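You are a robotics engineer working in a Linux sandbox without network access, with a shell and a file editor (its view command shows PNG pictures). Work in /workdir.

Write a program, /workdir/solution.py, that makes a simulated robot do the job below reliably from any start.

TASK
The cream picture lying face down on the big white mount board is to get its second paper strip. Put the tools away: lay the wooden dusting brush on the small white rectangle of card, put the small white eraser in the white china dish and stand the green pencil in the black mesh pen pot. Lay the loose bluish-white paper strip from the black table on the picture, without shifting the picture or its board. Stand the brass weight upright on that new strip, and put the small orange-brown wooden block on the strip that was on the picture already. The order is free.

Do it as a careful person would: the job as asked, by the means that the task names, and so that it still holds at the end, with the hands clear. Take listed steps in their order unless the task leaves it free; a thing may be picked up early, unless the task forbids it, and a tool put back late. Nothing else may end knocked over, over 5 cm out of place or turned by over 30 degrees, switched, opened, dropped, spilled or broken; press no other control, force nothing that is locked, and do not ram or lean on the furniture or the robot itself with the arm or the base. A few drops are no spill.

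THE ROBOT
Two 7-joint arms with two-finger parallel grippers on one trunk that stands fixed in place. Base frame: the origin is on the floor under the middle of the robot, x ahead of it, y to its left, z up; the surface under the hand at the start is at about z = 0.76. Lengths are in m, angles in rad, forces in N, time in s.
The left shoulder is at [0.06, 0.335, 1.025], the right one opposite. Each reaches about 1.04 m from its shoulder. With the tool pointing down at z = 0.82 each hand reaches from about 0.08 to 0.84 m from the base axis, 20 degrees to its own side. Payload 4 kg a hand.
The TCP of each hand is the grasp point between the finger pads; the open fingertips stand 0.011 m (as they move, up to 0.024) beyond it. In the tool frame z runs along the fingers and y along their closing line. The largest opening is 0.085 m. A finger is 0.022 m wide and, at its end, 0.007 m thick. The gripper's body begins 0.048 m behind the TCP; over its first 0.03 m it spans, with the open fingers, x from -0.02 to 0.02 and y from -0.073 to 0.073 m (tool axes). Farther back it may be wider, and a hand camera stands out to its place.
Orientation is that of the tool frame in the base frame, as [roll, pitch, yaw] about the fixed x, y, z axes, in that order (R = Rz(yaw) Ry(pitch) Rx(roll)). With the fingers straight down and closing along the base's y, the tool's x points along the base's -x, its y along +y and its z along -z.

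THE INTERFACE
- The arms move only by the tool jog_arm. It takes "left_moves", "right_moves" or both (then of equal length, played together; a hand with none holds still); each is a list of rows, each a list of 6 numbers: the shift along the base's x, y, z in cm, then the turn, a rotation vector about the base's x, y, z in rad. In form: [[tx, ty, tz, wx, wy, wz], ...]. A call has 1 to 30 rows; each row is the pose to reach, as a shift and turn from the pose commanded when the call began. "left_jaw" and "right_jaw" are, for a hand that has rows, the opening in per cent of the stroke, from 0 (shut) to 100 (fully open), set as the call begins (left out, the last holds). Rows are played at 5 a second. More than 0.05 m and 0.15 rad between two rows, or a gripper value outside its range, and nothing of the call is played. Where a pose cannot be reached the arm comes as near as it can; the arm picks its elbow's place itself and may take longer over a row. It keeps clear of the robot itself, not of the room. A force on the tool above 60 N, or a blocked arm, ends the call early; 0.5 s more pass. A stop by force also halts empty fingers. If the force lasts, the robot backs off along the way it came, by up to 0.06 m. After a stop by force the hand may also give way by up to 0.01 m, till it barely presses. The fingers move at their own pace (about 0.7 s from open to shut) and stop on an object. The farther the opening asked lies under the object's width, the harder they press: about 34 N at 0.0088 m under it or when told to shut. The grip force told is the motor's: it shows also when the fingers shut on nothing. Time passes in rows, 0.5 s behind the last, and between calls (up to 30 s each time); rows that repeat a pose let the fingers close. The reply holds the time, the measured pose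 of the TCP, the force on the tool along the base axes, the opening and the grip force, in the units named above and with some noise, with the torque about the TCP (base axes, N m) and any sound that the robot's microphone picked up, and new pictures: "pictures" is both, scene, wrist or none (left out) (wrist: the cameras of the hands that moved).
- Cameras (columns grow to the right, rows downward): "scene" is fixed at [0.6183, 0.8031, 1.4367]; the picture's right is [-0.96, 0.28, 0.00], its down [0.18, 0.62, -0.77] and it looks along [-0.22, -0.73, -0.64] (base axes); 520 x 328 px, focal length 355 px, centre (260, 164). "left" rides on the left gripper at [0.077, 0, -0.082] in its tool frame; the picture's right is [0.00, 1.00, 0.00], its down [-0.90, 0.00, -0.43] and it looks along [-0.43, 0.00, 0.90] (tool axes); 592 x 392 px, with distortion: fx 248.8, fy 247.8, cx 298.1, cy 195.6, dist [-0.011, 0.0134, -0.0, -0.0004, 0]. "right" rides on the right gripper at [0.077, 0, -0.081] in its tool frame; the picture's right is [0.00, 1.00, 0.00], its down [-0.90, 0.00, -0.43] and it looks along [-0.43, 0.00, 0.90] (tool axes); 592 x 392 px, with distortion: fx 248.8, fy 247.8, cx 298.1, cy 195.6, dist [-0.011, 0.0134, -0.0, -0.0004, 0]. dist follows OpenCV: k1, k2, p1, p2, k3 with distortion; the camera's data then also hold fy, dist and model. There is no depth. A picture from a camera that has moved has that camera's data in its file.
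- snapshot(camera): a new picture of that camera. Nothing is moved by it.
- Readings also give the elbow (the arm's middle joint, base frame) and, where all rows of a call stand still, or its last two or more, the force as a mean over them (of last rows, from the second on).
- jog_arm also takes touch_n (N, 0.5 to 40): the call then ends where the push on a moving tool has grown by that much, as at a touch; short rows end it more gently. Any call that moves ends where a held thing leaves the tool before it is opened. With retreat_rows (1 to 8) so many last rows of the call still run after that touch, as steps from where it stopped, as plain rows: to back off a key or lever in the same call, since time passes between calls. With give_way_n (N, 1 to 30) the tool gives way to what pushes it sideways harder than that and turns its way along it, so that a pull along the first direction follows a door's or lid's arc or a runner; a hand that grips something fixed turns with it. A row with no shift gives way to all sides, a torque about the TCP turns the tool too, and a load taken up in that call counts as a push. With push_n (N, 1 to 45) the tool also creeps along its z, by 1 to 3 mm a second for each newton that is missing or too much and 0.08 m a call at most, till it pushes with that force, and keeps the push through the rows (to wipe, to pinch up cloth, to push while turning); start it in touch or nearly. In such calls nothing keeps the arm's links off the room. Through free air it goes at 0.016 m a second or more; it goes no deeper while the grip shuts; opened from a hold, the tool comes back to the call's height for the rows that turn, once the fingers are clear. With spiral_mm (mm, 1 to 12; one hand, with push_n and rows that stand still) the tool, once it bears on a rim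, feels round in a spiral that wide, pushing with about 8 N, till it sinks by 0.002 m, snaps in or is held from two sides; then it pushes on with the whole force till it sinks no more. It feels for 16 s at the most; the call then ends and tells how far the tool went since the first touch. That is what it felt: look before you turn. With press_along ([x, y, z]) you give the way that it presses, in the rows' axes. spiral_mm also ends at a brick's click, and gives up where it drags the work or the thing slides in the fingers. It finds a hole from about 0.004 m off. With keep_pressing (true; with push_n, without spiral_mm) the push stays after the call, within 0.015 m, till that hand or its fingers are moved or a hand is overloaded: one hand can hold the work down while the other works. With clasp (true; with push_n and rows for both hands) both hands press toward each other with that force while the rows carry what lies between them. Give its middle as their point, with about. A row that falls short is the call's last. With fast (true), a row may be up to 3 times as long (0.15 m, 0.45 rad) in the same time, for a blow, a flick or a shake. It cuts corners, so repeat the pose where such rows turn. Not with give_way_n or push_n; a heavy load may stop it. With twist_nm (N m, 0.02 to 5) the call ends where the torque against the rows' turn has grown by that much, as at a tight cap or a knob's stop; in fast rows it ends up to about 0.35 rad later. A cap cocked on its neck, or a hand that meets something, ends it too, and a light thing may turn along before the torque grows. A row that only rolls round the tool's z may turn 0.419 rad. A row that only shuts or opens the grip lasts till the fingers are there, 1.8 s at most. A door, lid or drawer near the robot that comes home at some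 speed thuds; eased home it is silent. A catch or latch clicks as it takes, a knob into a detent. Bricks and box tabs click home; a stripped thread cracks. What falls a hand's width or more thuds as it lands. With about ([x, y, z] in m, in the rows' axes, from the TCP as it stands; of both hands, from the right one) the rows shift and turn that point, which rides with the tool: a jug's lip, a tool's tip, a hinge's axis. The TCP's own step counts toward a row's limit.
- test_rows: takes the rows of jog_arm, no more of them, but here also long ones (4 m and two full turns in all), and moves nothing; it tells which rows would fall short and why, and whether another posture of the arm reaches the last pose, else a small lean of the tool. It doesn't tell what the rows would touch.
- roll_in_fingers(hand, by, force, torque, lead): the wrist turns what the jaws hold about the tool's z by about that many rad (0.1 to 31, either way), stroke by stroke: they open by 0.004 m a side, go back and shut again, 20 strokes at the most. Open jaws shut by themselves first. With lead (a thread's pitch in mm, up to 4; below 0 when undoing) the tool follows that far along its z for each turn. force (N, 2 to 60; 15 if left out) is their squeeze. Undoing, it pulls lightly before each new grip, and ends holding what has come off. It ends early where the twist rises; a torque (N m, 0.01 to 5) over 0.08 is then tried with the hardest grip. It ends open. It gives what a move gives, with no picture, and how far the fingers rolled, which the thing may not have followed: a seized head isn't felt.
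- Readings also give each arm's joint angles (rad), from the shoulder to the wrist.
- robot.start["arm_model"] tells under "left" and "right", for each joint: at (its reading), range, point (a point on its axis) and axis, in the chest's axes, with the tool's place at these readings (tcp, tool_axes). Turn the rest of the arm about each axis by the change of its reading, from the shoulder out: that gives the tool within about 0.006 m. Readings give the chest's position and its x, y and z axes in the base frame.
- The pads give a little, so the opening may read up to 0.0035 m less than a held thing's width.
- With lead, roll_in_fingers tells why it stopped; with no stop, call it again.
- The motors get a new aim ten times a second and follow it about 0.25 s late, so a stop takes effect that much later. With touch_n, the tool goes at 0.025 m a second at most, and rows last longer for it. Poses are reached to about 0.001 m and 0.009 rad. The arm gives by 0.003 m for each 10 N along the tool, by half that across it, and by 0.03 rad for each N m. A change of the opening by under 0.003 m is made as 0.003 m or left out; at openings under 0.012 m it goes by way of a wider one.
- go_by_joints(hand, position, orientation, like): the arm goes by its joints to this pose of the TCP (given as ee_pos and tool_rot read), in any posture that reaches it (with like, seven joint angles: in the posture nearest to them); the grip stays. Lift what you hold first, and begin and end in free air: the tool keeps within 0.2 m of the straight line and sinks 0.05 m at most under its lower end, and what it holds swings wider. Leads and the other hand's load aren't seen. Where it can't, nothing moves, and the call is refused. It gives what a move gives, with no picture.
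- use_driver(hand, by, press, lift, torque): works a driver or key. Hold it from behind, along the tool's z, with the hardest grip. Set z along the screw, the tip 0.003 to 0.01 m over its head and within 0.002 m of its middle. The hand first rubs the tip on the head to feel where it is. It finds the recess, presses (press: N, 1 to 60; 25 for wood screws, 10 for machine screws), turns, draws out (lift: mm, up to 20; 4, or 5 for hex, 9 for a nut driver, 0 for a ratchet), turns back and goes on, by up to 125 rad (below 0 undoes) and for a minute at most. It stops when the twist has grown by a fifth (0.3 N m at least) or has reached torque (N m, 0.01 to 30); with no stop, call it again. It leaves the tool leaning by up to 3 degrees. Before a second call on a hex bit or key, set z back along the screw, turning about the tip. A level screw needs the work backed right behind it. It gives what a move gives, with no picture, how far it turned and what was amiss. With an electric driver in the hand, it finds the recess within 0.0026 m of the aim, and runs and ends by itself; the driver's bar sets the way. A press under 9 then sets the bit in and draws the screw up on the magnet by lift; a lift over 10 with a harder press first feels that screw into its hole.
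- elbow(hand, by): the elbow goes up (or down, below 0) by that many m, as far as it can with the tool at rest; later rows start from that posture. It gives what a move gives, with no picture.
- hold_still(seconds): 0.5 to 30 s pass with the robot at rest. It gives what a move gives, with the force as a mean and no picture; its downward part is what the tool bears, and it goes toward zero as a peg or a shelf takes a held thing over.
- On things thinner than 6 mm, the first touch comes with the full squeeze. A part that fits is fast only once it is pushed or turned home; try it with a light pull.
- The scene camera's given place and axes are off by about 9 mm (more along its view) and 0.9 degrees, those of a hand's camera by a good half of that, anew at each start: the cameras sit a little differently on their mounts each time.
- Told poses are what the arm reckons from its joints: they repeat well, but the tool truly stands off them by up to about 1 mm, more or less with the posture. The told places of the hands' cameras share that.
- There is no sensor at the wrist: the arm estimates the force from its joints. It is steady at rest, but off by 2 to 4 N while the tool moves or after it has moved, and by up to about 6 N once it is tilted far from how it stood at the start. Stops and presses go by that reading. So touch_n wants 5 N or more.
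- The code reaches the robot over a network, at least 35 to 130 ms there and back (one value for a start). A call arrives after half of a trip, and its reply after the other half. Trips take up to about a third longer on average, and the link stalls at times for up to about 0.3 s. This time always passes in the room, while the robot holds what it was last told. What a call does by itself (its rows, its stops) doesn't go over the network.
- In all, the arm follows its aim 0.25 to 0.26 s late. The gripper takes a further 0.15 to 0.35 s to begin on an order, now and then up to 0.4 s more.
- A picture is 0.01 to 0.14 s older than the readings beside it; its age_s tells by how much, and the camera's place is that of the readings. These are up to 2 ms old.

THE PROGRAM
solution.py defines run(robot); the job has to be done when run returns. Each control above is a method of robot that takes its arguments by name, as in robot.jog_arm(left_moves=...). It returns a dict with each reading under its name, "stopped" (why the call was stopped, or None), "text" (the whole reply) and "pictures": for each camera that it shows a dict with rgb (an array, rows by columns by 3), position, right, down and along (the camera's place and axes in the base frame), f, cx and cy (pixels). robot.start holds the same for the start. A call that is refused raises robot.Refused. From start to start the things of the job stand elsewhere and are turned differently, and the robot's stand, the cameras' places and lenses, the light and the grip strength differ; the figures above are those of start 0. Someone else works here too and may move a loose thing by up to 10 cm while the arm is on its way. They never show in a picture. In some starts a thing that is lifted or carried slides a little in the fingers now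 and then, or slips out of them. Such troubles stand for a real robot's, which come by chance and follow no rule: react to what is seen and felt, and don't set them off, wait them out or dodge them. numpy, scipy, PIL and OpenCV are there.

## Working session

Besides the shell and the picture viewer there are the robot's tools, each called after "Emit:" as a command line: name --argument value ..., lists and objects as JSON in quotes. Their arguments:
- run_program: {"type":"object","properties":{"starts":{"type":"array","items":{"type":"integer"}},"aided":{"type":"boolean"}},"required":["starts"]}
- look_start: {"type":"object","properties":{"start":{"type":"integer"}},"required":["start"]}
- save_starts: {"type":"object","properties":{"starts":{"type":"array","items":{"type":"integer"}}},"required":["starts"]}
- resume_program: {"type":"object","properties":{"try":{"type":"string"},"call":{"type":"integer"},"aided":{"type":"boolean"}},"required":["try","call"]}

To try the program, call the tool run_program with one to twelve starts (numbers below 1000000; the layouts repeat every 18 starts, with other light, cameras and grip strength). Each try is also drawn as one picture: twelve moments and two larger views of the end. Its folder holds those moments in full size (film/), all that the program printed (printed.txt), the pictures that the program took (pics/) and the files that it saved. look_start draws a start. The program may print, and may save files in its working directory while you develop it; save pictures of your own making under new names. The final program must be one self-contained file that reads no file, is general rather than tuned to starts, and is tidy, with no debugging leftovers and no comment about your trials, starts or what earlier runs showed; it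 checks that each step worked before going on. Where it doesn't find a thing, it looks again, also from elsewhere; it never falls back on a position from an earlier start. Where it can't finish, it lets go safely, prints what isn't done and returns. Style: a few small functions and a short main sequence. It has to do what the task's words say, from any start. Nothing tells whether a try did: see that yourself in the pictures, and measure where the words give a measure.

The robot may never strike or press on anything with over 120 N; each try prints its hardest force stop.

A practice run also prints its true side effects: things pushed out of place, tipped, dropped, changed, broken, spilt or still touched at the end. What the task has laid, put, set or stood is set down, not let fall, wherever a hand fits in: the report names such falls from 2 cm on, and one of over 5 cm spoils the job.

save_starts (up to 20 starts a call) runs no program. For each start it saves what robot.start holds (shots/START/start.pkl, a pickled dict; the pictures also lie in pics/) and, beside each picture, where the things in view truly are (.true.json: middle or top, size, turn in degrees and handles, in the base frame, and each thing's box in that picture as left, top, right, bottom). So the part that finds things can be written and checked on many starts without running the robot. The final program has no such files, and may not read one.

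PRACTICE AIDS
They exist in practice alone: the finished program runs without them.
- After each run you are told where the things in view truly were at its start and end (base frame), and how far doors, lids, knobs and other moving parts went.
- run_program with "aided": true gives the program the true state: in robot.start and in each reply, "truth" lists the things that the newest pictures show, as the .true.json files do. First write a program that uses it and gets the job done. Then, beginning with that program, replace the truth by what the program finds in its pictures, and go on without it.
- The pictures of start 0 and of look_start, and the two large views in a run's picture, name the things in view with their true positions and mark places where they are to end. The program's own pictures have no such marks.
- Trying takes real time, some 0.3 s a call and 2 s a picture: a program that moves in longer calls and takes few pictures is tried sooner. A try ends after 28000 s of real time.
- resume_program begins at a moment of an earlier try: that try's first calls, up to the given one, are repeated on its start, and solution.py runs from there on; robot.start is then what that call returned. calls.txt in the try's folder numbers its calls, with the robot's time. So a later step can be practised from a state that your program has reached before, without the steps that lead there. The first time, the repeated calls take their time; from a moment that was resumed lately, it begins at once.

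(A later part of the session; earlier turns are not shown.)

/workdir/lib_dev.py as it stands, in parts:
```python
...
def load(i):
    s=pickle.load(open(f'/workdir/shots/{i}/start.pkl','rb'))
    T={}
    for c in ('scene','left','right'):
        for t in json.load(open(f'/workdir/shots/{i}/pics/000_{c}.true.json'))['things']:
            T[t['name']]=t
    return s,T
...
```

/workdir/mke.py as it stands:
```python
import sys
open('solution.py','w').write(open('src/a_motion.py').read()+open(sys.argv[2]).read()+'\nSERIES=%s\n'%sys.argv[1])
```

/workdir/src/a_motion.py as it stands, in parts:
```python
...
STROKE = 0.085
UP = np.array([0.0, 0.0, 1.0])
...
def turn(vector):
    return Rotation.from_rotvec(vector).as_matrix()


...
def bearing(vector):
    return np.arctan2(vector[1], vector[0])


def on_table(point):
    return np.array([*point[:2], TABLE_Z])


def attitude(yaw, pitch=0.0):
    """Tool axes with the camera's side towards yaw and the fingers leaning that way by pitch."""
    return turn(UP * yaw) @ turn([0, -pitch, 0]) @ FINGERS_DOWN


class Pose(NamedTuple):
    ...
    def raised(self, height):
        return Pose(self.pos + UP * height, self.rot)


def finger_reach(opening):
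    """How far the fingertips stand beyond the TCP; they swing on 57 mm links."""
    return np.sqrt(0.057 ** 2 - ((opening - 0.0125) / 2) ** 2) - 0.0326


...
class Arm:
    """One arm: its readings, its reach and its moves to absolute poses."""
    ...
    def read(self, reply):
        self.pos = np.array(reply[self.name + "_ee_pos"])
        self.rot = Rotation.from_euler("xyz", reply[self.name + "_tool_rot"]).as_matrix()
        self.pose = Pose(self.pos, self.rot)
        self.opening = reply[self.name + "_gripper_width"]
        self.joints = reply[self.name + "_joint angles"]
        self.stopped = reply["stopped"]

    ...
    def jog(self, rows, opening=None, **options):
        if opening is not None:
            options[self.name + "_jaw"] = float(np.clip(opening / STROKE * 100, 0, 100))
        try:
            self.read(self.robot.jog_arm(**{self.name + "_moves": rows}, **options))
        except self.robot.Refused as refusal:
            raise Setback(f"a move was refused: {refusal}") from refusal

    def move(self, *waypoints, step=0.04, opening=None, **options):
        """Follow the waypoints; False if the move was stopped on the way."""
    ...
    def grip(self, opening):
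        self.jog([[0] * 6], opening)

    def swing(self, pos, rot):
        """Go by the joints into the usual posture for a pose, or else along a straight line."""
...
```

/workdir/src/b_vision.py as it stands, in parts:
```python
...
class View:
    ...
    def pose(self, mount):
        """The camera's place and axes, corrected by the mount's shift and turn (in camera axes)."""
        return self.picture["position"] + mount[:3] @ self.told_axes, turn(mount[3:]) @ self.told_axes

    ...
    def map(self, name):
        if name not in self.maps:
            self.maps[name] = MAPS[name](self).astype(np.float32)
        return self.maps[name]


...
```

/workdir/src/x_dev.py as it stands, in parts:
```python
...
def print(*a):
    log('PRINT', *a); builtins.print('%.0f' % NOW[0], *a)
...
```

View /workdir/v/m.png

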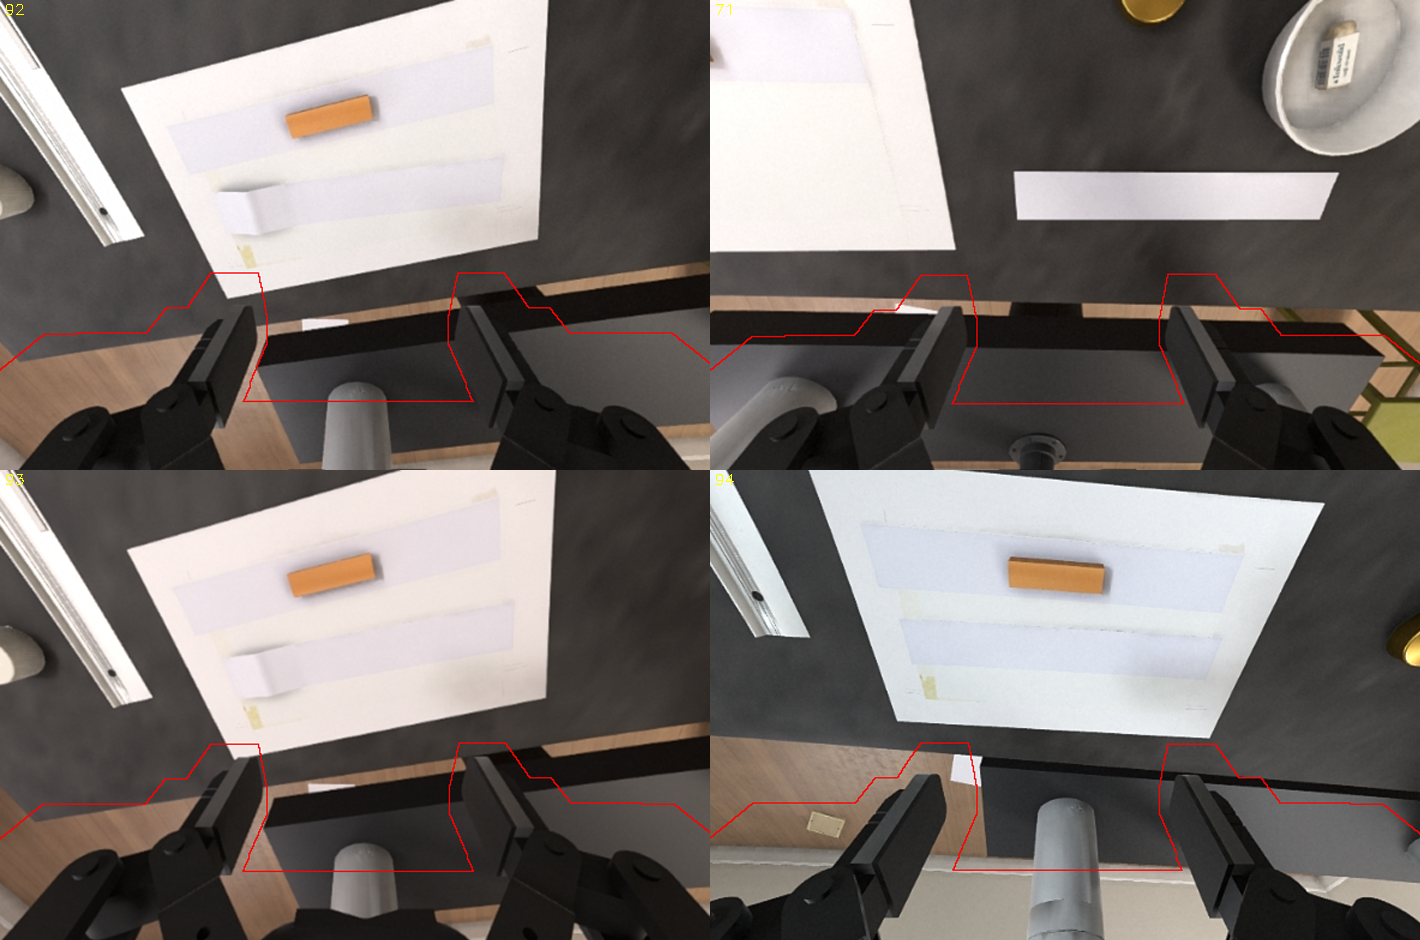

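```bash
cd /workdir && cp -r src old/src_v4 && cat > exp_strip4.py <<'E'

import pickle
def run(robot):
    T = {}
    class R:
        start = robot.start; Refused = robot.Refused
        def __getattr__(s, n):
            def call(**k):
                r = getattr(robot, n)(**k); T.update({t['name']: t for t in r.get('truth') or []}); return r
            return call
    rb = R(); arm = Arm(rb, 'left'); right = Arm(rb, 'right')
    right.swing(right.shoulder + [0.34, -0.25, 0], attitude(-0.6))
    rb.snapshot(camera='scene')
    home = T['paper strip']['centre'][1]
    shots = []
    def st(tag=None):
        if tag: shots.append((n, tag, rb.snapshot(camera='left')['pictures']['left'], arm.pos, arm.rot, arm.opening, dict(T['paper strip'])))
        t = T['paper strip']; c = np.array(t['own_corners'])
        return '%.0f/%.0f' % ((t['top_z'] - 0.76) * 1e3, np.linalg.norm((c[0] + c[3] - c[1] - c[2])[:2]) / 2 * 1e3)
    for n, (lead, arch, stages, dist) in enumerate(SERIES):
        c = np.array(T['paper strip']['own_corners']); a, b = (c[0] + c[3]) / 2, (c[1] + c[2]) / 2
        if a[1] < b[1]: a, b = b, a
        sg = 1 if n % 2 == 0 else -1
        e, o = (a, b) if sg > 0 else (b, a)
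        u = (e - o) * [1, 1, 0]; u /= np.linalg.norm(u)
        p = on_table(e - u * (0.1485 - lead / 1e3)) + UP * finger_reach(STROKE)
        start = Pose(p, turn(np.cross(UP, u) * 0.01) @ attitude(bearing(u) - sg * np.pi / 2))
        if arm.pos[2] > 1: arm.swing(*start.raised(0.15))
        arm.move(arm.pose.raised(0.03), start.raised(0.07), start.raised(0.03))
        arm.move(start.raised(0.008), step=0.005, touch_n=8)
        arm.move(start.raised(-0.008), step=0.002, touch_n=5)
        arm.jog([[0] * 6] * 2, push_n=8)
        arm.jog([[0] * 6] * 6, arch / 1e3, push_n=8)
        tip = lambda: arm.pos[2] - finger_reach(arm.opening)
        floor = tip()
        out = ['%+d %d %d %s:' % (sg, lead, arch, stages), st('pressed')]
        arm.jog([[0, 0, 0.25, 0, 0, 0], [0, 0, 0.5, 0, 0, 0]]); out += ['| h%.0f' % ((tip() - floor) * 1e3), st()]
        for h, w in stages:
            arm.move(arm.pose.raised(floor + h / 1e3 + finger_reach(w / 1e3) - arm.pos[2]), step=0.002)
            arm.grip(w / 1e3); out += ['| w%.0f h%.0f' % (arm.opening * 1e3, (tip() - floor) * 1e3), st('w%d' % w)]
        longer = finger_reach(arm.opening) - finger_reach(STROKE)
        ok = arm.move(arm.pose.raised(0.012), step=0.004); out += ['| lift', st('lift')]
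        end = Pose(start.pos + u * dist, start.rot)
        ok = ok and arm.move(end.raised(longer + 0.022), step=0.012); out += ['| draw', st('draw')]
        ok = ok and T['paper strip']['top_z'] > 0.79
        if ok: arm.move(end.raised(longer + 0.009), step=0.004); out += ['| low', st('low')]
        arm.grip(STROKE); st('open'); arm.move(arm.pose.raised(0.04), step=0.01)
        print(*out, 'OK' if ok else 'SLIP', '| rel', st())
    pickle.dump(shots, open('shots.pkl', 'wb'))
E
cat > prof.py <<'E'
import sys,pickle,numpy as np,cv2
from scipy import ndimage
rows=[]
for f in sys.argv[1:]:
    S=pickle.load(open(f'runs/{f}/shots.pkl','rb')); cur={}
    for n,tag,p,pos,rot,w,t in S:
        ys=np.arange(-0.06,0.06,0.0005); zs=np.arange(0.055,-0.005,-0.0005)
        x=rot[:,0]*[1,1,0]; x/=np.linalg.norm(x); y=np.cross([0,0,1],x)
        P=np.array([pos[0],pos[1],0.76])+x*0.023+ys[None,:,None]*y+zs[:,None,None]*np.array([0,0,1])
        L=(P-p['position'])@np.array([p['right'],p['down'],p['along']]).T
        fl=L[...,:2]/L[...,2:]; r=(fl**2).sum(-1,keepdims=True); k=p['dist']
        px=(fl*(1+k[0]*r+k[1]*r*r)*[p['f'],p['fy']]+[p['cx'],p['cy']]).astype('f4')
        im=cv2.remap(p['rgb'],px[...,0],px[...,1],cv2.INTER_CUBIC)[...,::-1].copy()
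        cv2.putText(im,f'{f[-2:]} {n} {tag} {(t["top_z"]-.76)*1e3:.0f}',(2,10),0,0.4,(0,0,255),1)
        cur.setdefault(n,[]).append(im)
    rows+=list(cur.values())
m=max(map(len,rows))
cv2.imwrite('v/m.png',np.vstack([np.hstack(r+[r[0]*0]*(m-len(r))) for r in rows]))
E
python3 mke.py "[(105,64,((1,57),(4,50)),0.06),(105,64,((1,57),(4,50)),0.06)]" exp_strip4.py
```

```text
(no output)
```

Emit:
run_program --starts '[59,46,51]' --aided true

```text
start 59: the program ran to its end; ended at 79 s after 47 calls; force stops 0; side effects: none; picture: runs/028_start59/film.png
truly, at the start (base frame, m): flat dusting brush middle [0.358, 0.32, 0.765], turned 0.0 degrees; mount board offcut middle [0.835, 0.363, 0.761], turned 174.0 degrees; eraser middle [0.382, 0.189, 0.767], turned 80.0 degrees; white china dish middle [0.491, -0.23, 0.781], turned 79.0 degrees; green pencil middle [0.646, 0.337, 0.764], turned 71.0 degrees; pen pot middle [0.755, 0.217, 0.809], turned -142.0 degrees; paper strip middle [0.38, -0.13, 0.76], its own corners [[0.352, 0.018, 0.76], [0.362, -0.279, 0.76], [0.408, -0.278, 0.761], [0.398, 0.019, 0.761]], 100% lying open; watercolour picture middle [0.425, 0.271, 0.761], its own corners [[0.337, 0.409, 0.762], [0.348, 0.126, 0.762], [0.512, 0.132, 0.762], [0.501, 0.415, 0.762]], 100% lying open; brass paper weight middle [0.536, -0.082, 0.782], turned -98.0 degrees; pine offcut middle [0.627, 0.11, 0.767], turned -2.0 degrees; picture's paper strip middle [0.482, 0.281, 0.762], its own corners [[0.453, 0.428, 0.763], [0.465, 0.131, 0.763], [0.511, 0.133, 0.762], [0.499, 0.43, 0.762]], 100% lying open; white mount board middle [0.426, 0.268, 0.761], turned -88.0 degrees; near turn button middle [0.591, -0.233, 0.792], turned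 to 0.0 degrees (shut 0.0, open 90.0); left turn button middle [0.703, -0.031, 0.792], turned to 0.0 degrees (shut 0.0, open 90.0)
truly, at the end (base frame, m): flat dusting brush middle [0.358, 0.32, 0.765], turned 0.0 degrees; mount board offcut middle [0.835, 0.363, 0.761], turned 174.0 degrees; eraser middle [0.382, 0.189, 0.767], turned 80.0 degrees; white china dish middle [0.491, -0.23, 0.781], turned 79.0 degrees; green pencil middle [0.646, 0.337, 0.764], turned 71.0 degrees; pen pot middle [0.755, 0.217, 0.809], turned -142.0 degrees; paper strip middle [0.377, -0.129, 0.76], its own corners [[0.35, 0.019, 0.76], [0.359, -0.278, 0.76], [0.405, -0.276, 0.761], [0.396, 0.02, 0.76]], 100% lying open; watercolour picture middle [0.425, 0.271, 0.761], its own corners [[0.337, 0.409, 0.762], [0.348, 0.126, 0.762], [0.512, 0.132, 0.762], [0.501, 0.415, 0.762]], 100% lying open; brass paper weight middle [0.536, -0.082, 0.782], turned -98.0 degrees; pine offcut middle [0.627, 0.11, 0.767], turned -2.0 degrees; picture's paper strip middle [0.482, 0.281, 0.762], its own corners [[0.453, 0.428, 0.763], [0.465, 0.131, 0.763], [0.511, 0.133, 0.762], [0.499, 0.43, 0.762]], 100% lying open; near turn button middle [0.591, -0.233, 0.792], turned to 0.0 degrees (shut 0.0, open 90.0); bone folder middle [0.375, -0.65, 0.763], turned 78.0 degrees; filler sheet middle [0.715, -0.221, 0.785], its own corners [[0.62, -0.066, 0.785], [0.62, -0.376, 0.785], [0.81, -0.376, 0.785], [0.81, -0.066, 0.785]], 100% lying open; white window mat middle [0.715, -0.221, 0.784], turned -90.0 degrees; pine picture frame middle [0.715, -0.221, 0.775], turned -90.0 degrees
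truly, parts that move: near turn button turns from 0 (shut) to 90 (open) degrees: 0 at the start, 0 to 0 on the way, 0 at the end; left turn button turns from 0 (shut) to 90 (open) degrees: 0 at the start, 0 to 0 on the way, 0 at the end; right turn button turns from 0 (shut) to 90 (open) degrees: 0 at the start, 0 to 0 on the way, 0 at the end
+1 105 64 ((1, 57), (4, 50)): 26/276 | h0 26/275 | w56 h1 30/268 | w48 h4 36/258 | lift 48/255 | draw 54/253 | low 40/257 OK | rel 2/297
-1 105 64 ((1, 57), (4, 50)): 25/278 | h0 24/277 | w54 h-0 28/266 | w49 h3 34/261 | lift 46/258 | draw 53/255 | low 41/259 OK | rel 2/297

start 46: the program ran to its end; ended at 69 s after 47 calls; force stops 0; side effects: none; picture: runs/028_start46/film.png
truly, at the start (base frame, m): flat dusting brush middle [0.308, 0.42, 0.765], turned 0.0 degrees; mount board offcut middle [0.784, 0.44, 0.761], turned -21.0 degrees; eraser middle [0.358, 0.32, 0.767], turned -100.0 degrees; white china dish middle [0.445, -0.148, 0.781], turned 74.0 degrees; green pencil middle [0.601, 0.539, 0.764], turned 173.0 degrees; pen pot middle [0.73, 0.243, 0.809], turned 100.0 degrees; paper strip middle [0.33, -0.03, 0.76], its own corners [[0.302, 0.118, 0.76], [0.312, -0.179, 0.76], [0.358, -0.178, 0.761], [0.348, 0.119, 0.761]], 100% lying open; watercolour picture middle [0.375, 0.371, 0.761], its own corners [[0.287, 0.509, 0.762], [0.298, 0.226, 0.762], [0.462, 0.232, 0.762], [0.451, 0.515, 0.762]], 100% lying open; brass paper weight middle [0.416, 0.041, 0.782], turned -161.0 degrees; pine offcut middle [0.565, 0.315, 0.767], turned 80.0 degrees; picture's paper strip middle [0.432, 0.381, 0.762], its own corners [[0.403, 0.528, 0.763], [0.415, 0.231, 0.763], [0.461, 0.233, 0.762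], [0.449, 0.53, 0.762]], 100% lying open; white mount board middle [0.376, 0.368, 0.761], turned -88.0 degrees; near turn button middle [0.541, -0.133, 0.792], turned to 0.0 degrees (shut 0.0, open 90.0); left turn button middle [0.653, 0.069, 0.792], turned to 0.0 degrees (shut 0.0, open 90.0); aluminium ruler middle [0.572, 0.633, 0.764], turned -88.0 degrees; third length of tape middle [0.414, 0.692, 0.775], its own corners [[0.399, 0.701, 0.761], [0.43, 0.69, 0.761], [0.431, 0.691, 0.79], [0.4, 0.7, 0.79]], 18% lying open
truly, at the end (base frame, m): flat dusting brush middle [0.308, 0.42, 0.765], turned 0.0 degrees; mount board offcut middle [0.784, 0.44, 0.761], turned -21.0 degrees; eraser middle [0.358, 0.32, 0.767], turned -100.0 degrees; white china dish middle [0.445, -0.148, 0.781], turned 74.0 degrees; green pencil middle [0.601, 0.539, 0.764], turned 173.0 degrees; pen pot middle [0.73, 0.243, 0.809], turned 100.0 degrees; paper strip middle [0.325, -0.035, 0.761], its own corners [[0.301, 0.112, 0.76], [0.304, -0.183, 0.76], [0.35, -0.183, 0.761], [0.347, 0.113, 0.76]], 100% lying open; watercolour picture middle [0.375, 0.371, 0.761], its own corners [[0.287, 0.509, 0.762], [0.298, 0.226, 0.762], [0.462, 0.232, 0.762], [0.451, 0.515, 0.762]], 100% lying open; brass paper weight middle [0.416, 0.041, 0.782], turned -161.0 degrees; pine offcut middle [0.565, 0.315, 0.767], turned 80.0 degrees; picture's paper strip middle [0.432, 0.381, 0.762], its own corners [[0.403, 0.528, 0.763], [0.415, 0.231, 0.763], [0.461, 0.233, 0.762], [0.449, 0.53, 0.762]], 100% lying open; near turn button middle [0.541, -0.133, 0.792], turned to 0.0 degrees (shut 0.0, open 90.0); bone folder middle [0.325, -0.55, 0.763], turned 78.0 degrees; brown backing board middle [0.6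, -0.555, 0.761], turned 1.0 degrees; filler sheet middle [0.665, -0.121, 0.785], its own corners [[0.57, 0.034, 0.785], [0.57, -0.276, 0.785], [0.76, -0.276, 0.785], [0.76, 0.034, 0.785]], 100% lying open; white window mat middle [0.665, -0.121, 0.784], turned -90.0 degrees
truly, parts that move: near turn button turns from 0 (shut) to 90 (open) degrees: 0 at the start, 0 to 0 on the way, 0 at the end; left turn button turns from 0 (shut) to 90 (open) degrees: 0 at the start, 0 to 0 on the way, 0 at the end
+1 105 64 ((1, 57), (4, 50)): 27/274 | h2 28/277 | w53 h1 27/273 | w49 h4 32/267 | lift 43/265 | draw 50/263 | low 36/266 OK | rel 8/296
-1 105 64 ((1, 57), (4, 50)): 26/275 | h0 25/273 | w54 h1 29/265 | w48 h4 35/257 | lift 47/254 | draw 53/251 | low 41/255 OK | rel 8/296

start 51: the program ran to its end; ended at 71 s after 47 calls; force stops 0; side effects: none; picture: runs/028_start51/film.png
truly, at the start (base frame, m): flat dusting brush middle [0.358, 0.32, 0.765], turned 0.0 degrees; mount board offcut middle [0.816, 0.329, 0.761], turned -74.0 degrees; eraser middle [0.425, 0.256, 0.767], turned 179.0 degrees; white china dish middle [0.48, -0.198, 0.781], turned 172.0 degrees; green pencil middle [0.728, 0.45, 0.764], turned 5.0 degrees; pen pot middle [0.835, 0.094, 0.809], turned 150.0 degrees; paper strip middle [0.38, -0.13, 0.76], its own corners [[0.352, 0.018, 0.76], [0.362, -0.279, 0.76], [0.408, -0.278, 0.761], [0.398, 0.019, 0.761]], 100% lying open; watercolour picture middle [0.425, 0.27, 0.761], its own corners [[0.337, 0.409, 0.762], [0.348, 0.126, 0.762], [0.512, 0.132, 0.762], [0.501, 0.415, 0.762]], 100% lying open; brass paper weight middle [0.586, 0.063, 0.782], turned 124.0 degrees; pine offcut middle [0.745, 0.176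, 0.767], turned 75.0 degrees; picture's paper strip middle [0.482, 0.28, 0.762], its own corners [[0.453, 0.428, 0.763], [0.465, 0.131, 0.763], [0.512, 0.133, 0.762], [0.499, 0.43, 0.762]], 100% lying open; white mount board middle [0.426, 0.268, 0.761], turned -88.0 degrees; third length of tape middle [0.464, 0.592, 0.775], its own corners [[0.45, 0.601, 0.761], [0.48, 0.59, 0.761], [0.481, 0.591, 0.79], [0.45, 0.6, 0.79]], 18% lying open; aluminium ruler middle [0.622, 0.533, 0.764], turned -88.0 degrees; second length of tape middle [0.492, 0.604, 0.775], its own corners [[0.481, 0.59, 0.761], [0.495, 0.623, 0.761], [0.496, 0.619, 0.79], [0.482, 0.591, 0.79]], 19% lying open; opened tape roll middle [0.471, 0.614, 0.775], turned -90.0 degrees
truly, at the end (base frame, m): flat dusting brush middle [0.358, 0.32, 0.765], turned 0.0 degrees; mount board offcut middle [0.816, 0.329, 0.761], turned -74.0 degrees; eraser middle [0.425, 0.256, 0.767], turned 179.0 degrees; white china dish middle [0.48, -0.198, 0.781], turned 172.0 degrees; green pencil middle [0.728, 0.45, 0.764], turned 5.0 degrees; pen pot middle [0.835, 0.094, 0.809], turned 150.0 degrees; paper strip middle [0.376, -0.131, 0.76], its own corners [[0.346, 0.016, 0.76], [0.359, -0.281, 0.76], [0.406, -0.279, 0.761], [0.393, 0.018, 0.76]], 100% lying open; watercolour picture middle [0.425, 0.27, 0.761], its own corners [[0.337, 0.409, 0.762], [0.348, 0.126, 0.762], [0.512, 0.132, 0.762], [0.501, 0.415, 0.762]], 100% lying open; brass paper weight middle [0.586, 0.063, 0.782], turned 124.0 degrees; pine offcut middle [0.745, 0.176, 0.767], turned 75.0 degrees; picture's paper strip middle [0.482, 0.28, 0.762], its own corners [[0.453, 0.428, 0.763], [0.465, 0.131, 0.763], [0.512, 0.133, 0.762], [0.499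, 0.43, 0.762]], 100% lying open; near turn button middle [0.591, -0.233, 0.792], turned to 0.0 degrees (shut 0.0, open 90.0); bone folder middle [0.375, -0.65, 0.763], turned 78.0 degrees; filler sheet middle [0.715, -0.221, 0.785], its own corners [[0.62, -0.066, 0.785], [0.62, -0.376, 0.785], [0.81, -0.376, 0.785], [0.81, -0.066, 0.785]], 100% lying open; white window mat middle [0.715, -0.221, 0.784], turned -90.0 degrees; pine picture frame middle [0.715, -0.221, 0.775], turned -90.0 degrees
truly, parts that move: near turn button turns from 0 (shut) to 90 (open) degrees: 0 at the start, 0 to 0 on the way, 0 at the end; left turn button turns from 0 (shut) to 90 (open) degrees: 0 at the start, 0 to 0 on the way, 0 at the end
+1 105 64 ((1, 57), (4, 50)): 27/275 | h0 28/275 | w57 h1 30/269 | w49 h4 35/259 | lift 47/256 | draw 54/254 | low 40/258 OK | rel 2/297
-1 105 64 ((1, 57), (4, 50)): 26/276 | h0 25/276 | w56 h1 29/268 | w49 h4 35/260 | lift 48/256 | draw 52/255 | low 41/258 OK | rel 2/297
```

```bash
cd /workdir && python3 prof.py 028_start59 028_start46 028_start51
```

```text
(no output)
```

View /workdir/v/m.png

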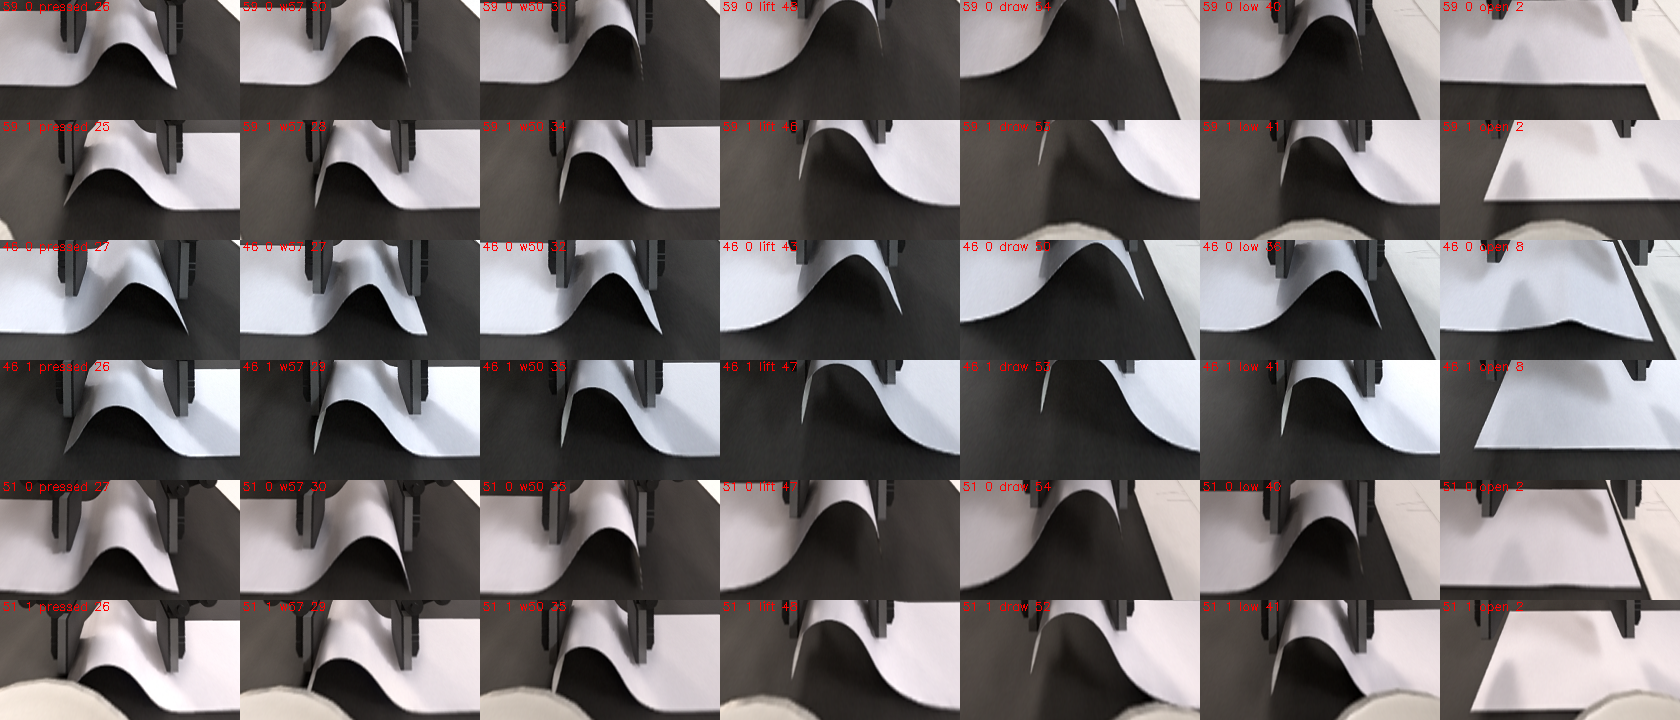

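```bash
cd /workdir && grep -n "lead, span\|lead =" old/src_v*/d_jobs.py; sed -i "s/out += \['| lift', st('lift')\]/out += ['| lift', st()]/; s/out += \['| low', st('low')\]/out += ['| low', st()]/" exp_strip4.py && python3 mke.py "[(l,62,((1,55),(4,48)),0.06) for l in (109,109,111,111,113,113,107,107)]" exp_strip4.py
```

```text
old/src_v2/d_jobs.py:186:    lead = np.copysign(STRIP.size[0] / 2 - 0.04, strip.offset(goal.pos)[0])
old/src_v3/d_jobs.py:207:    lead, span = way * (STRIP.size[0] / 2 - 0.0435 - 0.004 * whim), 0.045 if whim else 0.05
old/src_v4/d_jobs.py:209:    lead, span = way * (STRIP.size[0] / 2 - 0.0435 - 0.004 * whim), 0.045 if whim else 0.05
```

Emit:
run_program --starts '[46,4]' --aided true

```text
start 46: the program ran to its end; ended at 243 s after 163 calls; force stops 0; side effects: none; picture: runs/029_start46/film.png
truly, at the start (base frame, m): flat dusting brush middle [0.308, 0.42, 0.765], turned 0.0 degrees; mount board offcut middle [0.784, 0.44, 0.761], turned -21.0 degrees; eraser middle [0.358, 0.32, 0.767], turned -100.0 degrees; white china dish middle [0.445, -0.148, 0.781], turned 74.0 degrees; green pencil middle [0.601, 0.539, 0.764], turned 173.0 degrees; pen pot middle [0.73, 0.243, 0.809], turned 100.0 degrees; paper strip middle [0.33, -0.03, 0.76], its own corners [[0.302, 0.118, 0.76], [0.312, -0.179, 0.76], [0.358, -0.178, 0.761], [0.348, 0.119, 0.761]], 100% lying open; watercolour picture middle [0.375, 0.371, 0.761], its own corners [[0.287, 0.509, 0.762], [0.298, 0.226, 0.762], [0.462, 0.232, 0.762], [0.451, 0.515, 0.762]], 100% lying open; brass paper weight middle [0.416, 0.041, 0.782], turned -161.0 degrees; pine offcut middle [0.565, 0.315, 0.767], turned 80.0 degrees; picture's paper strip middle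 [0.432, 0.381, 0.762], its own corners [[0.403, 0.528, 0.763], [0.415, 0.231, 0.763], [0.461, 0.233, 0.762], [0.449, 0.53, 0.762]], 100% lying open; white mount board middle [0.376, 0.368, 0.761], turned -88.0 degrees; near turn button middle [0.541, -0.133, 0.792], turned to 0.0 degrees (shut 0.0, open 90.0); left turn button middle [0.653, 0.069, 0.792], turned to 0.0 degrees (shut 0.0, open 90.0); aluminium ruler middle [0.572, 0.633, 0.764], turned -88.0 degrees; third length of tape middle [0.414, 0.692, 0.775], its own corners [[0.399, 0.701, 0.761], [0.43, 0.69, 0.761], [0.431, 0.691, 0.79], [0.4, 0.7, 0.79]], 18% lying open
truly, at the end (base frame, m): flat dusting brush middle [0.308, 0.42, 0.765], turned 0.0 degrees; mount board offcut middle [0.784, 0.44, 0.761], turned -21.0 degrees; eraser middle [0.358, 0.32, 0.767], turned -100.0 degrees; white china dish middle [0.445, -0.148, 0.781], turned 74.0 degrees; green pencil middle [0.601, 0.539, 0.764], turned 173.0 degrees; pen pot middle [0.73, 0.243, 0.809], turned 100.0 degrees; paper strip middle [0.314, -0.043, 0.763], its own corners [[0.292, 0.102, 0.76], [0.29, -0.189, 0.76], [0.336, -0.189, 0.76], [0.338, 0.101, 0.76]], 100% lying open; watercolour picture middle [0.375, 0.371, 0.761], its own corners [[0.287, 0.509, 0.762], [0.298, 0.226, 0.762], [0.462, 0.232, 0.762], [0.451, 0.515, 0.762]], 100% lying open; brass paper weight middle [0.416, 0.041, 0.782], turned -161.0 degrees; pine offcut middle [0.565, 0.315, 0.767], turned 80.0 degrees; picture's paper strip middle [0.432, 0.381, 0.762], its own corners [[0.403, 0.528, 0.763], [0.415, 0.231, 0.763], [0.461, 0.233, 0.762], [0.449, 0.53, 0.762]], 100% lying open; near turn button middle [0.541, -0.133, 0.792], turned to 0.0 degrees (shut 0.0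, open 90.0); bone folder middle [0.325, -0.55, 0.763], turned 78.0 degrees; brown backing board middle [0.6, -0.555, 0.761], turned 1.0 degrees; filler sheet middle [0.665, -0.121, 0.785], its own corners [[0.57, 0.034, 0.785], [0.57, -0.276, 0.785], [0.76, -0.276, 0.785], [0.76, 0.034, 0.785]], 100% lying open; white window mat middle [0.665, -0.121, 0.784], turned -90.0 degrees
truly, parts that move: near turn button turns from 0 (shut) to 90 (open) degrees: 0 at the start, 0 to 0 on the way, 0 at the end; left turn button turns from 0 (shut) to 90 (open) degrees: 0 at the start, 0 to 0 on the way, 0 at the end
+1 109 62 ((1, 55), (4, 48)): 24/278 | h2 27/277 | w53 h1 28/270 | w46 h3 33/263 | lift 46/259 | draw 53/257 | low 39/261 OK | rel 5/297
-1 109 62 ((1, 55), (4, 48)): 24/277 | h0 25/276 | w52 h1 28/267 | w47 h3 33/261 | lift 45/258 | draw 51/255 | low 39/259 OK | rel 4/296
+1 111 62 ((1, 55), (4, 48)): 23/281 | h0 24/279 | w54 h0 29/272 | w44 h3 33/265 | lift 44/259 | draw 51/257 | low 38/260 OK | rel 12/294
-1 111 62 ((1, 55), (4, 48)): 24/276 | h2 24/278 | w52 h1 28/268 | w46 h3 32/263 | lift 44/259 | draw 50/256 | low 38/260 OK | rel 12/292
+1 113 62 ((1, 55), (4, 48)): 26/274 | h1 26/277 | w52 h1 29/269 | w46 h3 33/263 | lift 44/260 | draw 51/258 | low 37/260 OK | rel 11/292
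-1 113 62 ((1, 55), (4, 48)): 23/275 | h3 24/280 | w52 h1 24/276 | w46 h4 28/271 | lift 38/269 | draw 45/266 | low 33/270 OK | rel 11/293
+1 107 62 ((1, 55), (4, 48)): 28/272 | h3 29/273 | w54 h1 30/269 | w44 h3 33/263 | lift 45/258 | draw 51/256 | low 39/259 OK | rel 14/290
-1 107 62 ((1, 55), (4, 48)): 27/269 | h1 28/270 | w54 h2 29/267 | w46 h3 33/260 | lift 44/256 | draw 52/255 | low 38/258 OK | rel 14/291

start 4: the program ran to its end; ended at 246 s after 160 calls; force stops 0; side effects: none; picture: runs/029_start4/film.png
truly, at the start (base frame, m): flat dusting brush middle [0.308, 0.27, 0.765], turned 0.0 degrees; mount board offcut middle [0.775, 0.299, 0.761], turned 149.0 degrees; eraser middle [0.328, 0.205, 0.767], turned 57.0 degrees; white china dish middle [0.4, -0.419, 0.781], turned 97.0 degrees; green pencil middle [0.572, 0.24, 0.764], turned 108.0 degrees; pen pot middle [0.711, 0.067, 0.809], turned -81.0 degrees; paper strip middle [0.33, -0.18, 0.76], its own corners [[0.302, -0.032, 0.76], [0.312, -0.329, 0.76], [0.358, -0.328, 0.761], [0.348, -0.031, 0.761]], 100% lying open; watercolour picture middle [0.375, 0.221, 0.761], its own corners [[0.287, 0.359, 0.762], [0.298, 0.076, 0.762], [0.462, 0.082, 0.762], [0.451, 0.365, 0.762]], 100% lying open; brass paper weight middle [0.432, -0.129, 0.782], turned 2.0 degrees; pine offcut middle [0.594, -0.012, 0.767], turned -87.0 degrees; picture's paper strip middle [0.432, 0.231, 0.762], its own corners [[0.403, 0.378, 0.763], [0.415, 0.081, 0.763], [0.461, 0.083, 0.762], [0.449, 0.38, 0.762]], 100% lying open; white mount board middle [0.376, 0.218, 0.761], turned -88.0 degrees; left turn button middle [0.653, -0.081, 0.792], turned to 0.0 degrees (shut 0.0, open 90.0); near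 turn button middle [0.541, -0.283, 0.792], turned to 0.0 degrees (shut 0.0, open 90.0); filler sheet middle [0.665, -0.271, 0.785], its own corners [[0.57, -0.116, 0.785], [0.57, -0.426, 0.785], [0.76, -0.426, 0.785], [0.76, -0.116, 0.785]], 100% lying open; white window mat middle [0.665, -0.271, 0.784], turned -90.0 degrees
truly, at the end (base frame, m): flat dusting brush middle [0.308, 0.27, 0.765], turned 0.0 degrees; mount board offcut middle [0.775, 0.299, 0.761], turned 149.0 degrees; eraser middle [0.328, 0.205, 0.767], turned 57.0 degrees; white china dish middle [0.4, -0.419, 0.781], turned 97.0 degrees; green pencil middle [0.572, 0.24, 0.764], turned 108.0 degrees; pen pot middle [0.711, 0.067, 0.809], turned -81.0 degrees; paper strip middle [0.32, -0.232, 0.764], its own corners [[0.287, -0.092, 0.76], [0.308, -0.379, 0.76], [0.354, -0.376, 0.76], [0.333, -0.09, 0.76]], 100% lying open; watercolour picture middle [0.375, 0.221, 0.761], its own corners [[0.287, 0.359, 0.762], [0.298, 0.076, 0.762], [0.462, 0.082, 0.762], [0.451, 0.365, 0.762]], 100% lying open; brass paper weight middle [0.432, -0.129, 0.782], turned 2.0 degrees; pine offcut middle [0.594, -0.012, 0.767], turned -87.0 degrees; picture's paper strip middle [0.432, 0.231, 0.762], its own corners [[0.403, 0.378, 0.763], [0.415, 0.081, 0.763], [0.461, 0.083, 0.762], [0.449, 0.38, 0.762]], 100% lying open; near turn button middle [0.541, -0.283, 0.792], turned to 0.0 degrees (shut 0.0, open 90.0); bone folder middle [0.325, -0.7, 0.763], turned 78.0 degrees; filler sheet middle [0.665, -0.271, 0.785], its own corners [[0.57, -0.116, 0.785], [0.57, -0.426, 0.785], [0.76, -0.426, 0.785], [0.76, -0.116, 0.785]], 100% lying open; white window mat middle [0.665, -0.271, 0.784], turned -90.0 degrees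; brown backing board middle [0.6, -0.705, 0.761], turned 1.0 degrees
truly, parts that move: left turn button turns from 0 (shut) to 90 (open) degrees: 0 at the start, 0 to 0 on the way, 0 at the end; near turn button turns from 0 (shut) to 90 (open) degrees: 0 at the start, 0 to 0 on the way, 0 at the end; right turn button turns from 0 (shut) to 90 (open) degrees: 0 at the start, 0 to 0 on the way, 0 at the end
+1 109 62 ((1, 55), (4, 48)): 26/274 | h0 26/275 | w51 h0 30/267 | w46 h1 31/262 | lift 45/258 | draw 54/255 | low 41/259 OK | rel 5/297
-1 109 62 ((1, 55), (4, 48)): 25/275 | h0 25/275 | w51 h0 28/266 | w47 h3 32/262 | lift 45/259 | draw 52/255 | low 40/260 OK | rel 5/296
+1 111 62 ((1, 55), (4, 48)): 26/276 | h-0 26/275 | w53 h1 30/271 | w48 h3 33/264 | lift 45/261 | draw 52/258 | low 39/262 OK | rel 8/296
-1 111 62 ((1, 55), (4, 48)): 24/276 | h0 23/277 | w54 h0 26/271 | w47 h2 31/263 | lift 44/260 | draw 51/257 | low 39/262 OK | rel 8/294
+1 113 62 ((1, 55), (4, 48)): 23/278 | h1 24/280 | w52 h1 26/272 | w47 h4 31/268 | lift 39/269 | draw 12/293 SLIP | rel 12/293
-1 113 62 ((1, 55), (4, 48)): 22/278 | h-0 23/277 | w52 h0 27/267 | w46 h1 30/262 | lift 42/259 | draw 51/256 | low 38/260 OK | rel 12/293
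+1 107 62 ((1, 55), (4, 48)): 30/269 | h-0 30/269 | w54 h0 33/262 | w48 h4 34/263 | lift 20/288 | draw 20/288 SLIP | rel 20/288
-1 107 62 ((1, 55), (4, 48)): 28/263 | h-0 28/262 | w53 h0 29/258 | w45 h0 31/250 | lift 43/248 | draw 53/244 | low 41/247 OK | rel 20/287
```

```bash
cd /workdir && python3 prof.py 029_start46 && cp v/m.png v/m1.png && python3 prof.py 029_start4 && python3 -c "
import cv2,numpy as np
a,b=cv2.imread('v/m1.png'),cv2.imread('v/m.png')
cv2.imwrite('v/m.png',np.vstack([a[:720],b[:600]]))"
```

```text
(no output)
```

View /workdir/v/m.png

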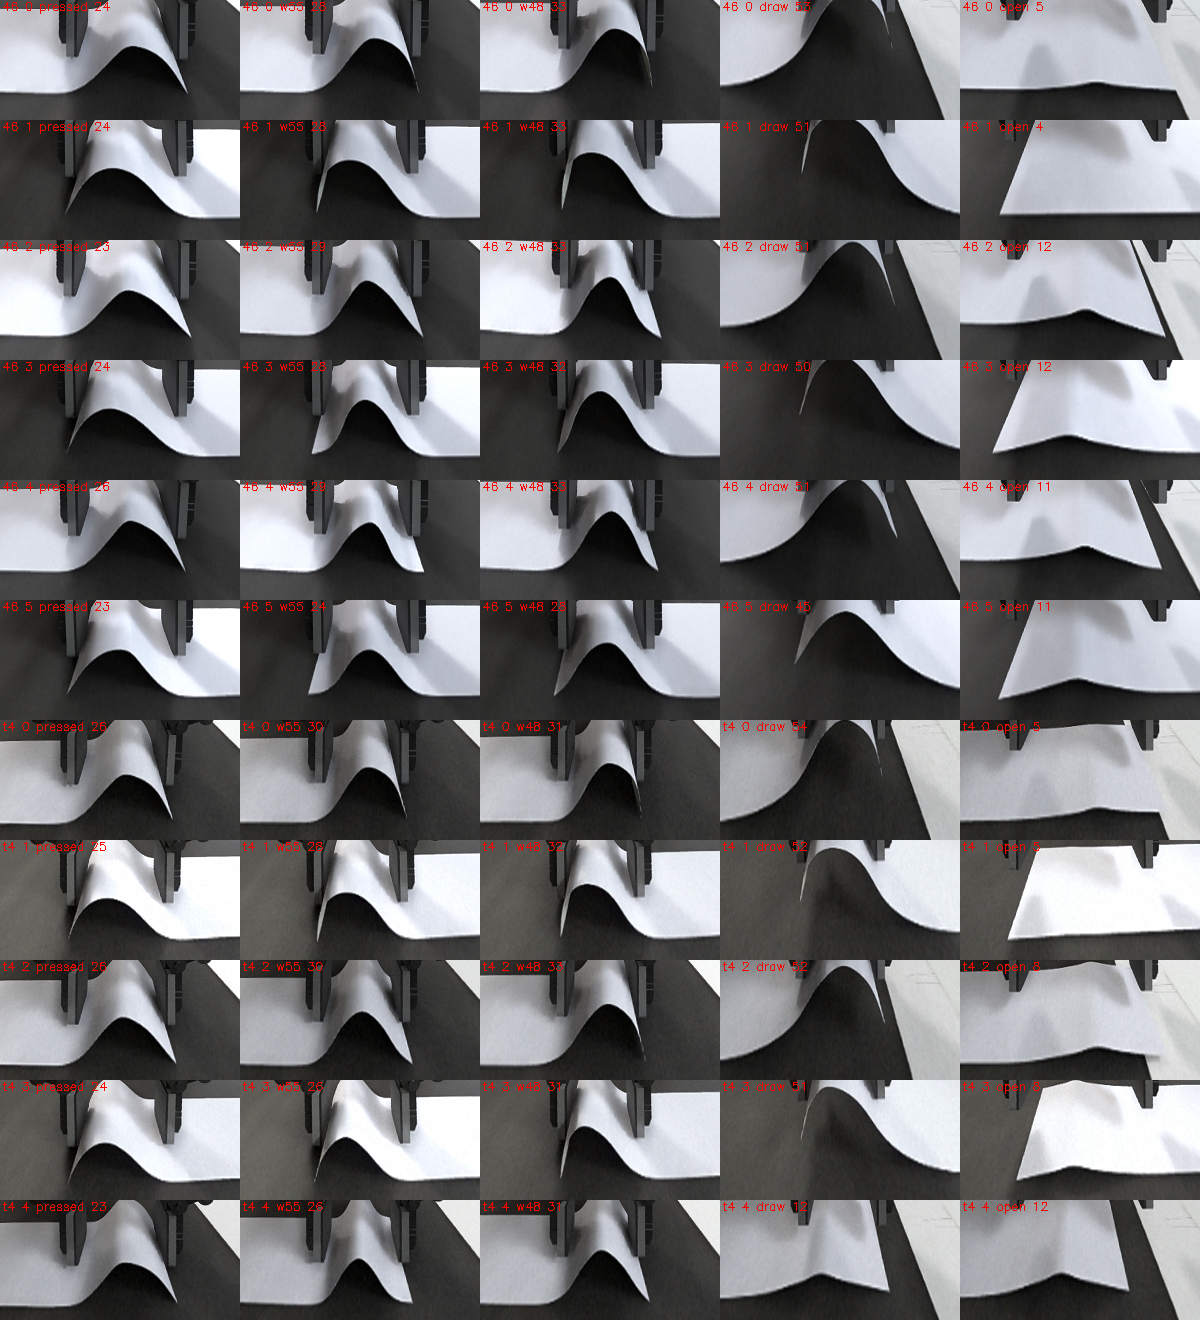

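```bash
cd /workdir && python3 - <<'E'
s=open('exp_strip4.py').read()
a=s.index("        arm.jog([[0, 0, 0.25"); b=s.index("        longer =")
s=s[:a]+"""        axis = np.cross(UP, u)
        dip = lambda: -(arm.rot[:, 1] * np.sign(arm.rot[:, 1] @ u))[2] * 1e3
        for h, w in stages:
            arm.jog([[0, 0, 0, *(axis * h / 1e3 * k)] for k in (0.5, 1, 1)], push_n=FORCE); out += ['| d%.0f' % dip(), st()]
            arm.jog([[0] * 6] * 5, w / 1e3, push_n=FORCE); out += ['w%.0f d%.0f' % (arm.opening * 1e3, dip()), st('w%d' % w)]
"""+s[b:]
s=s.replace("arm.move(arm.pose.raised(0.012), step=0.004)","arm.move(Pose(arm.pos + UP * 0.014, start.rot), step=0.004)").replace("import pickle","import pickle\nFORCE=6")
open('exp_strip5.py','w').write(s)
E
python3 mke.py "[(l,65,((35,58),(50,52)),0.06) for l in (108,108,108,108,111,111,105,105)]" exp_strip5.py
```

```text
(no output)
```

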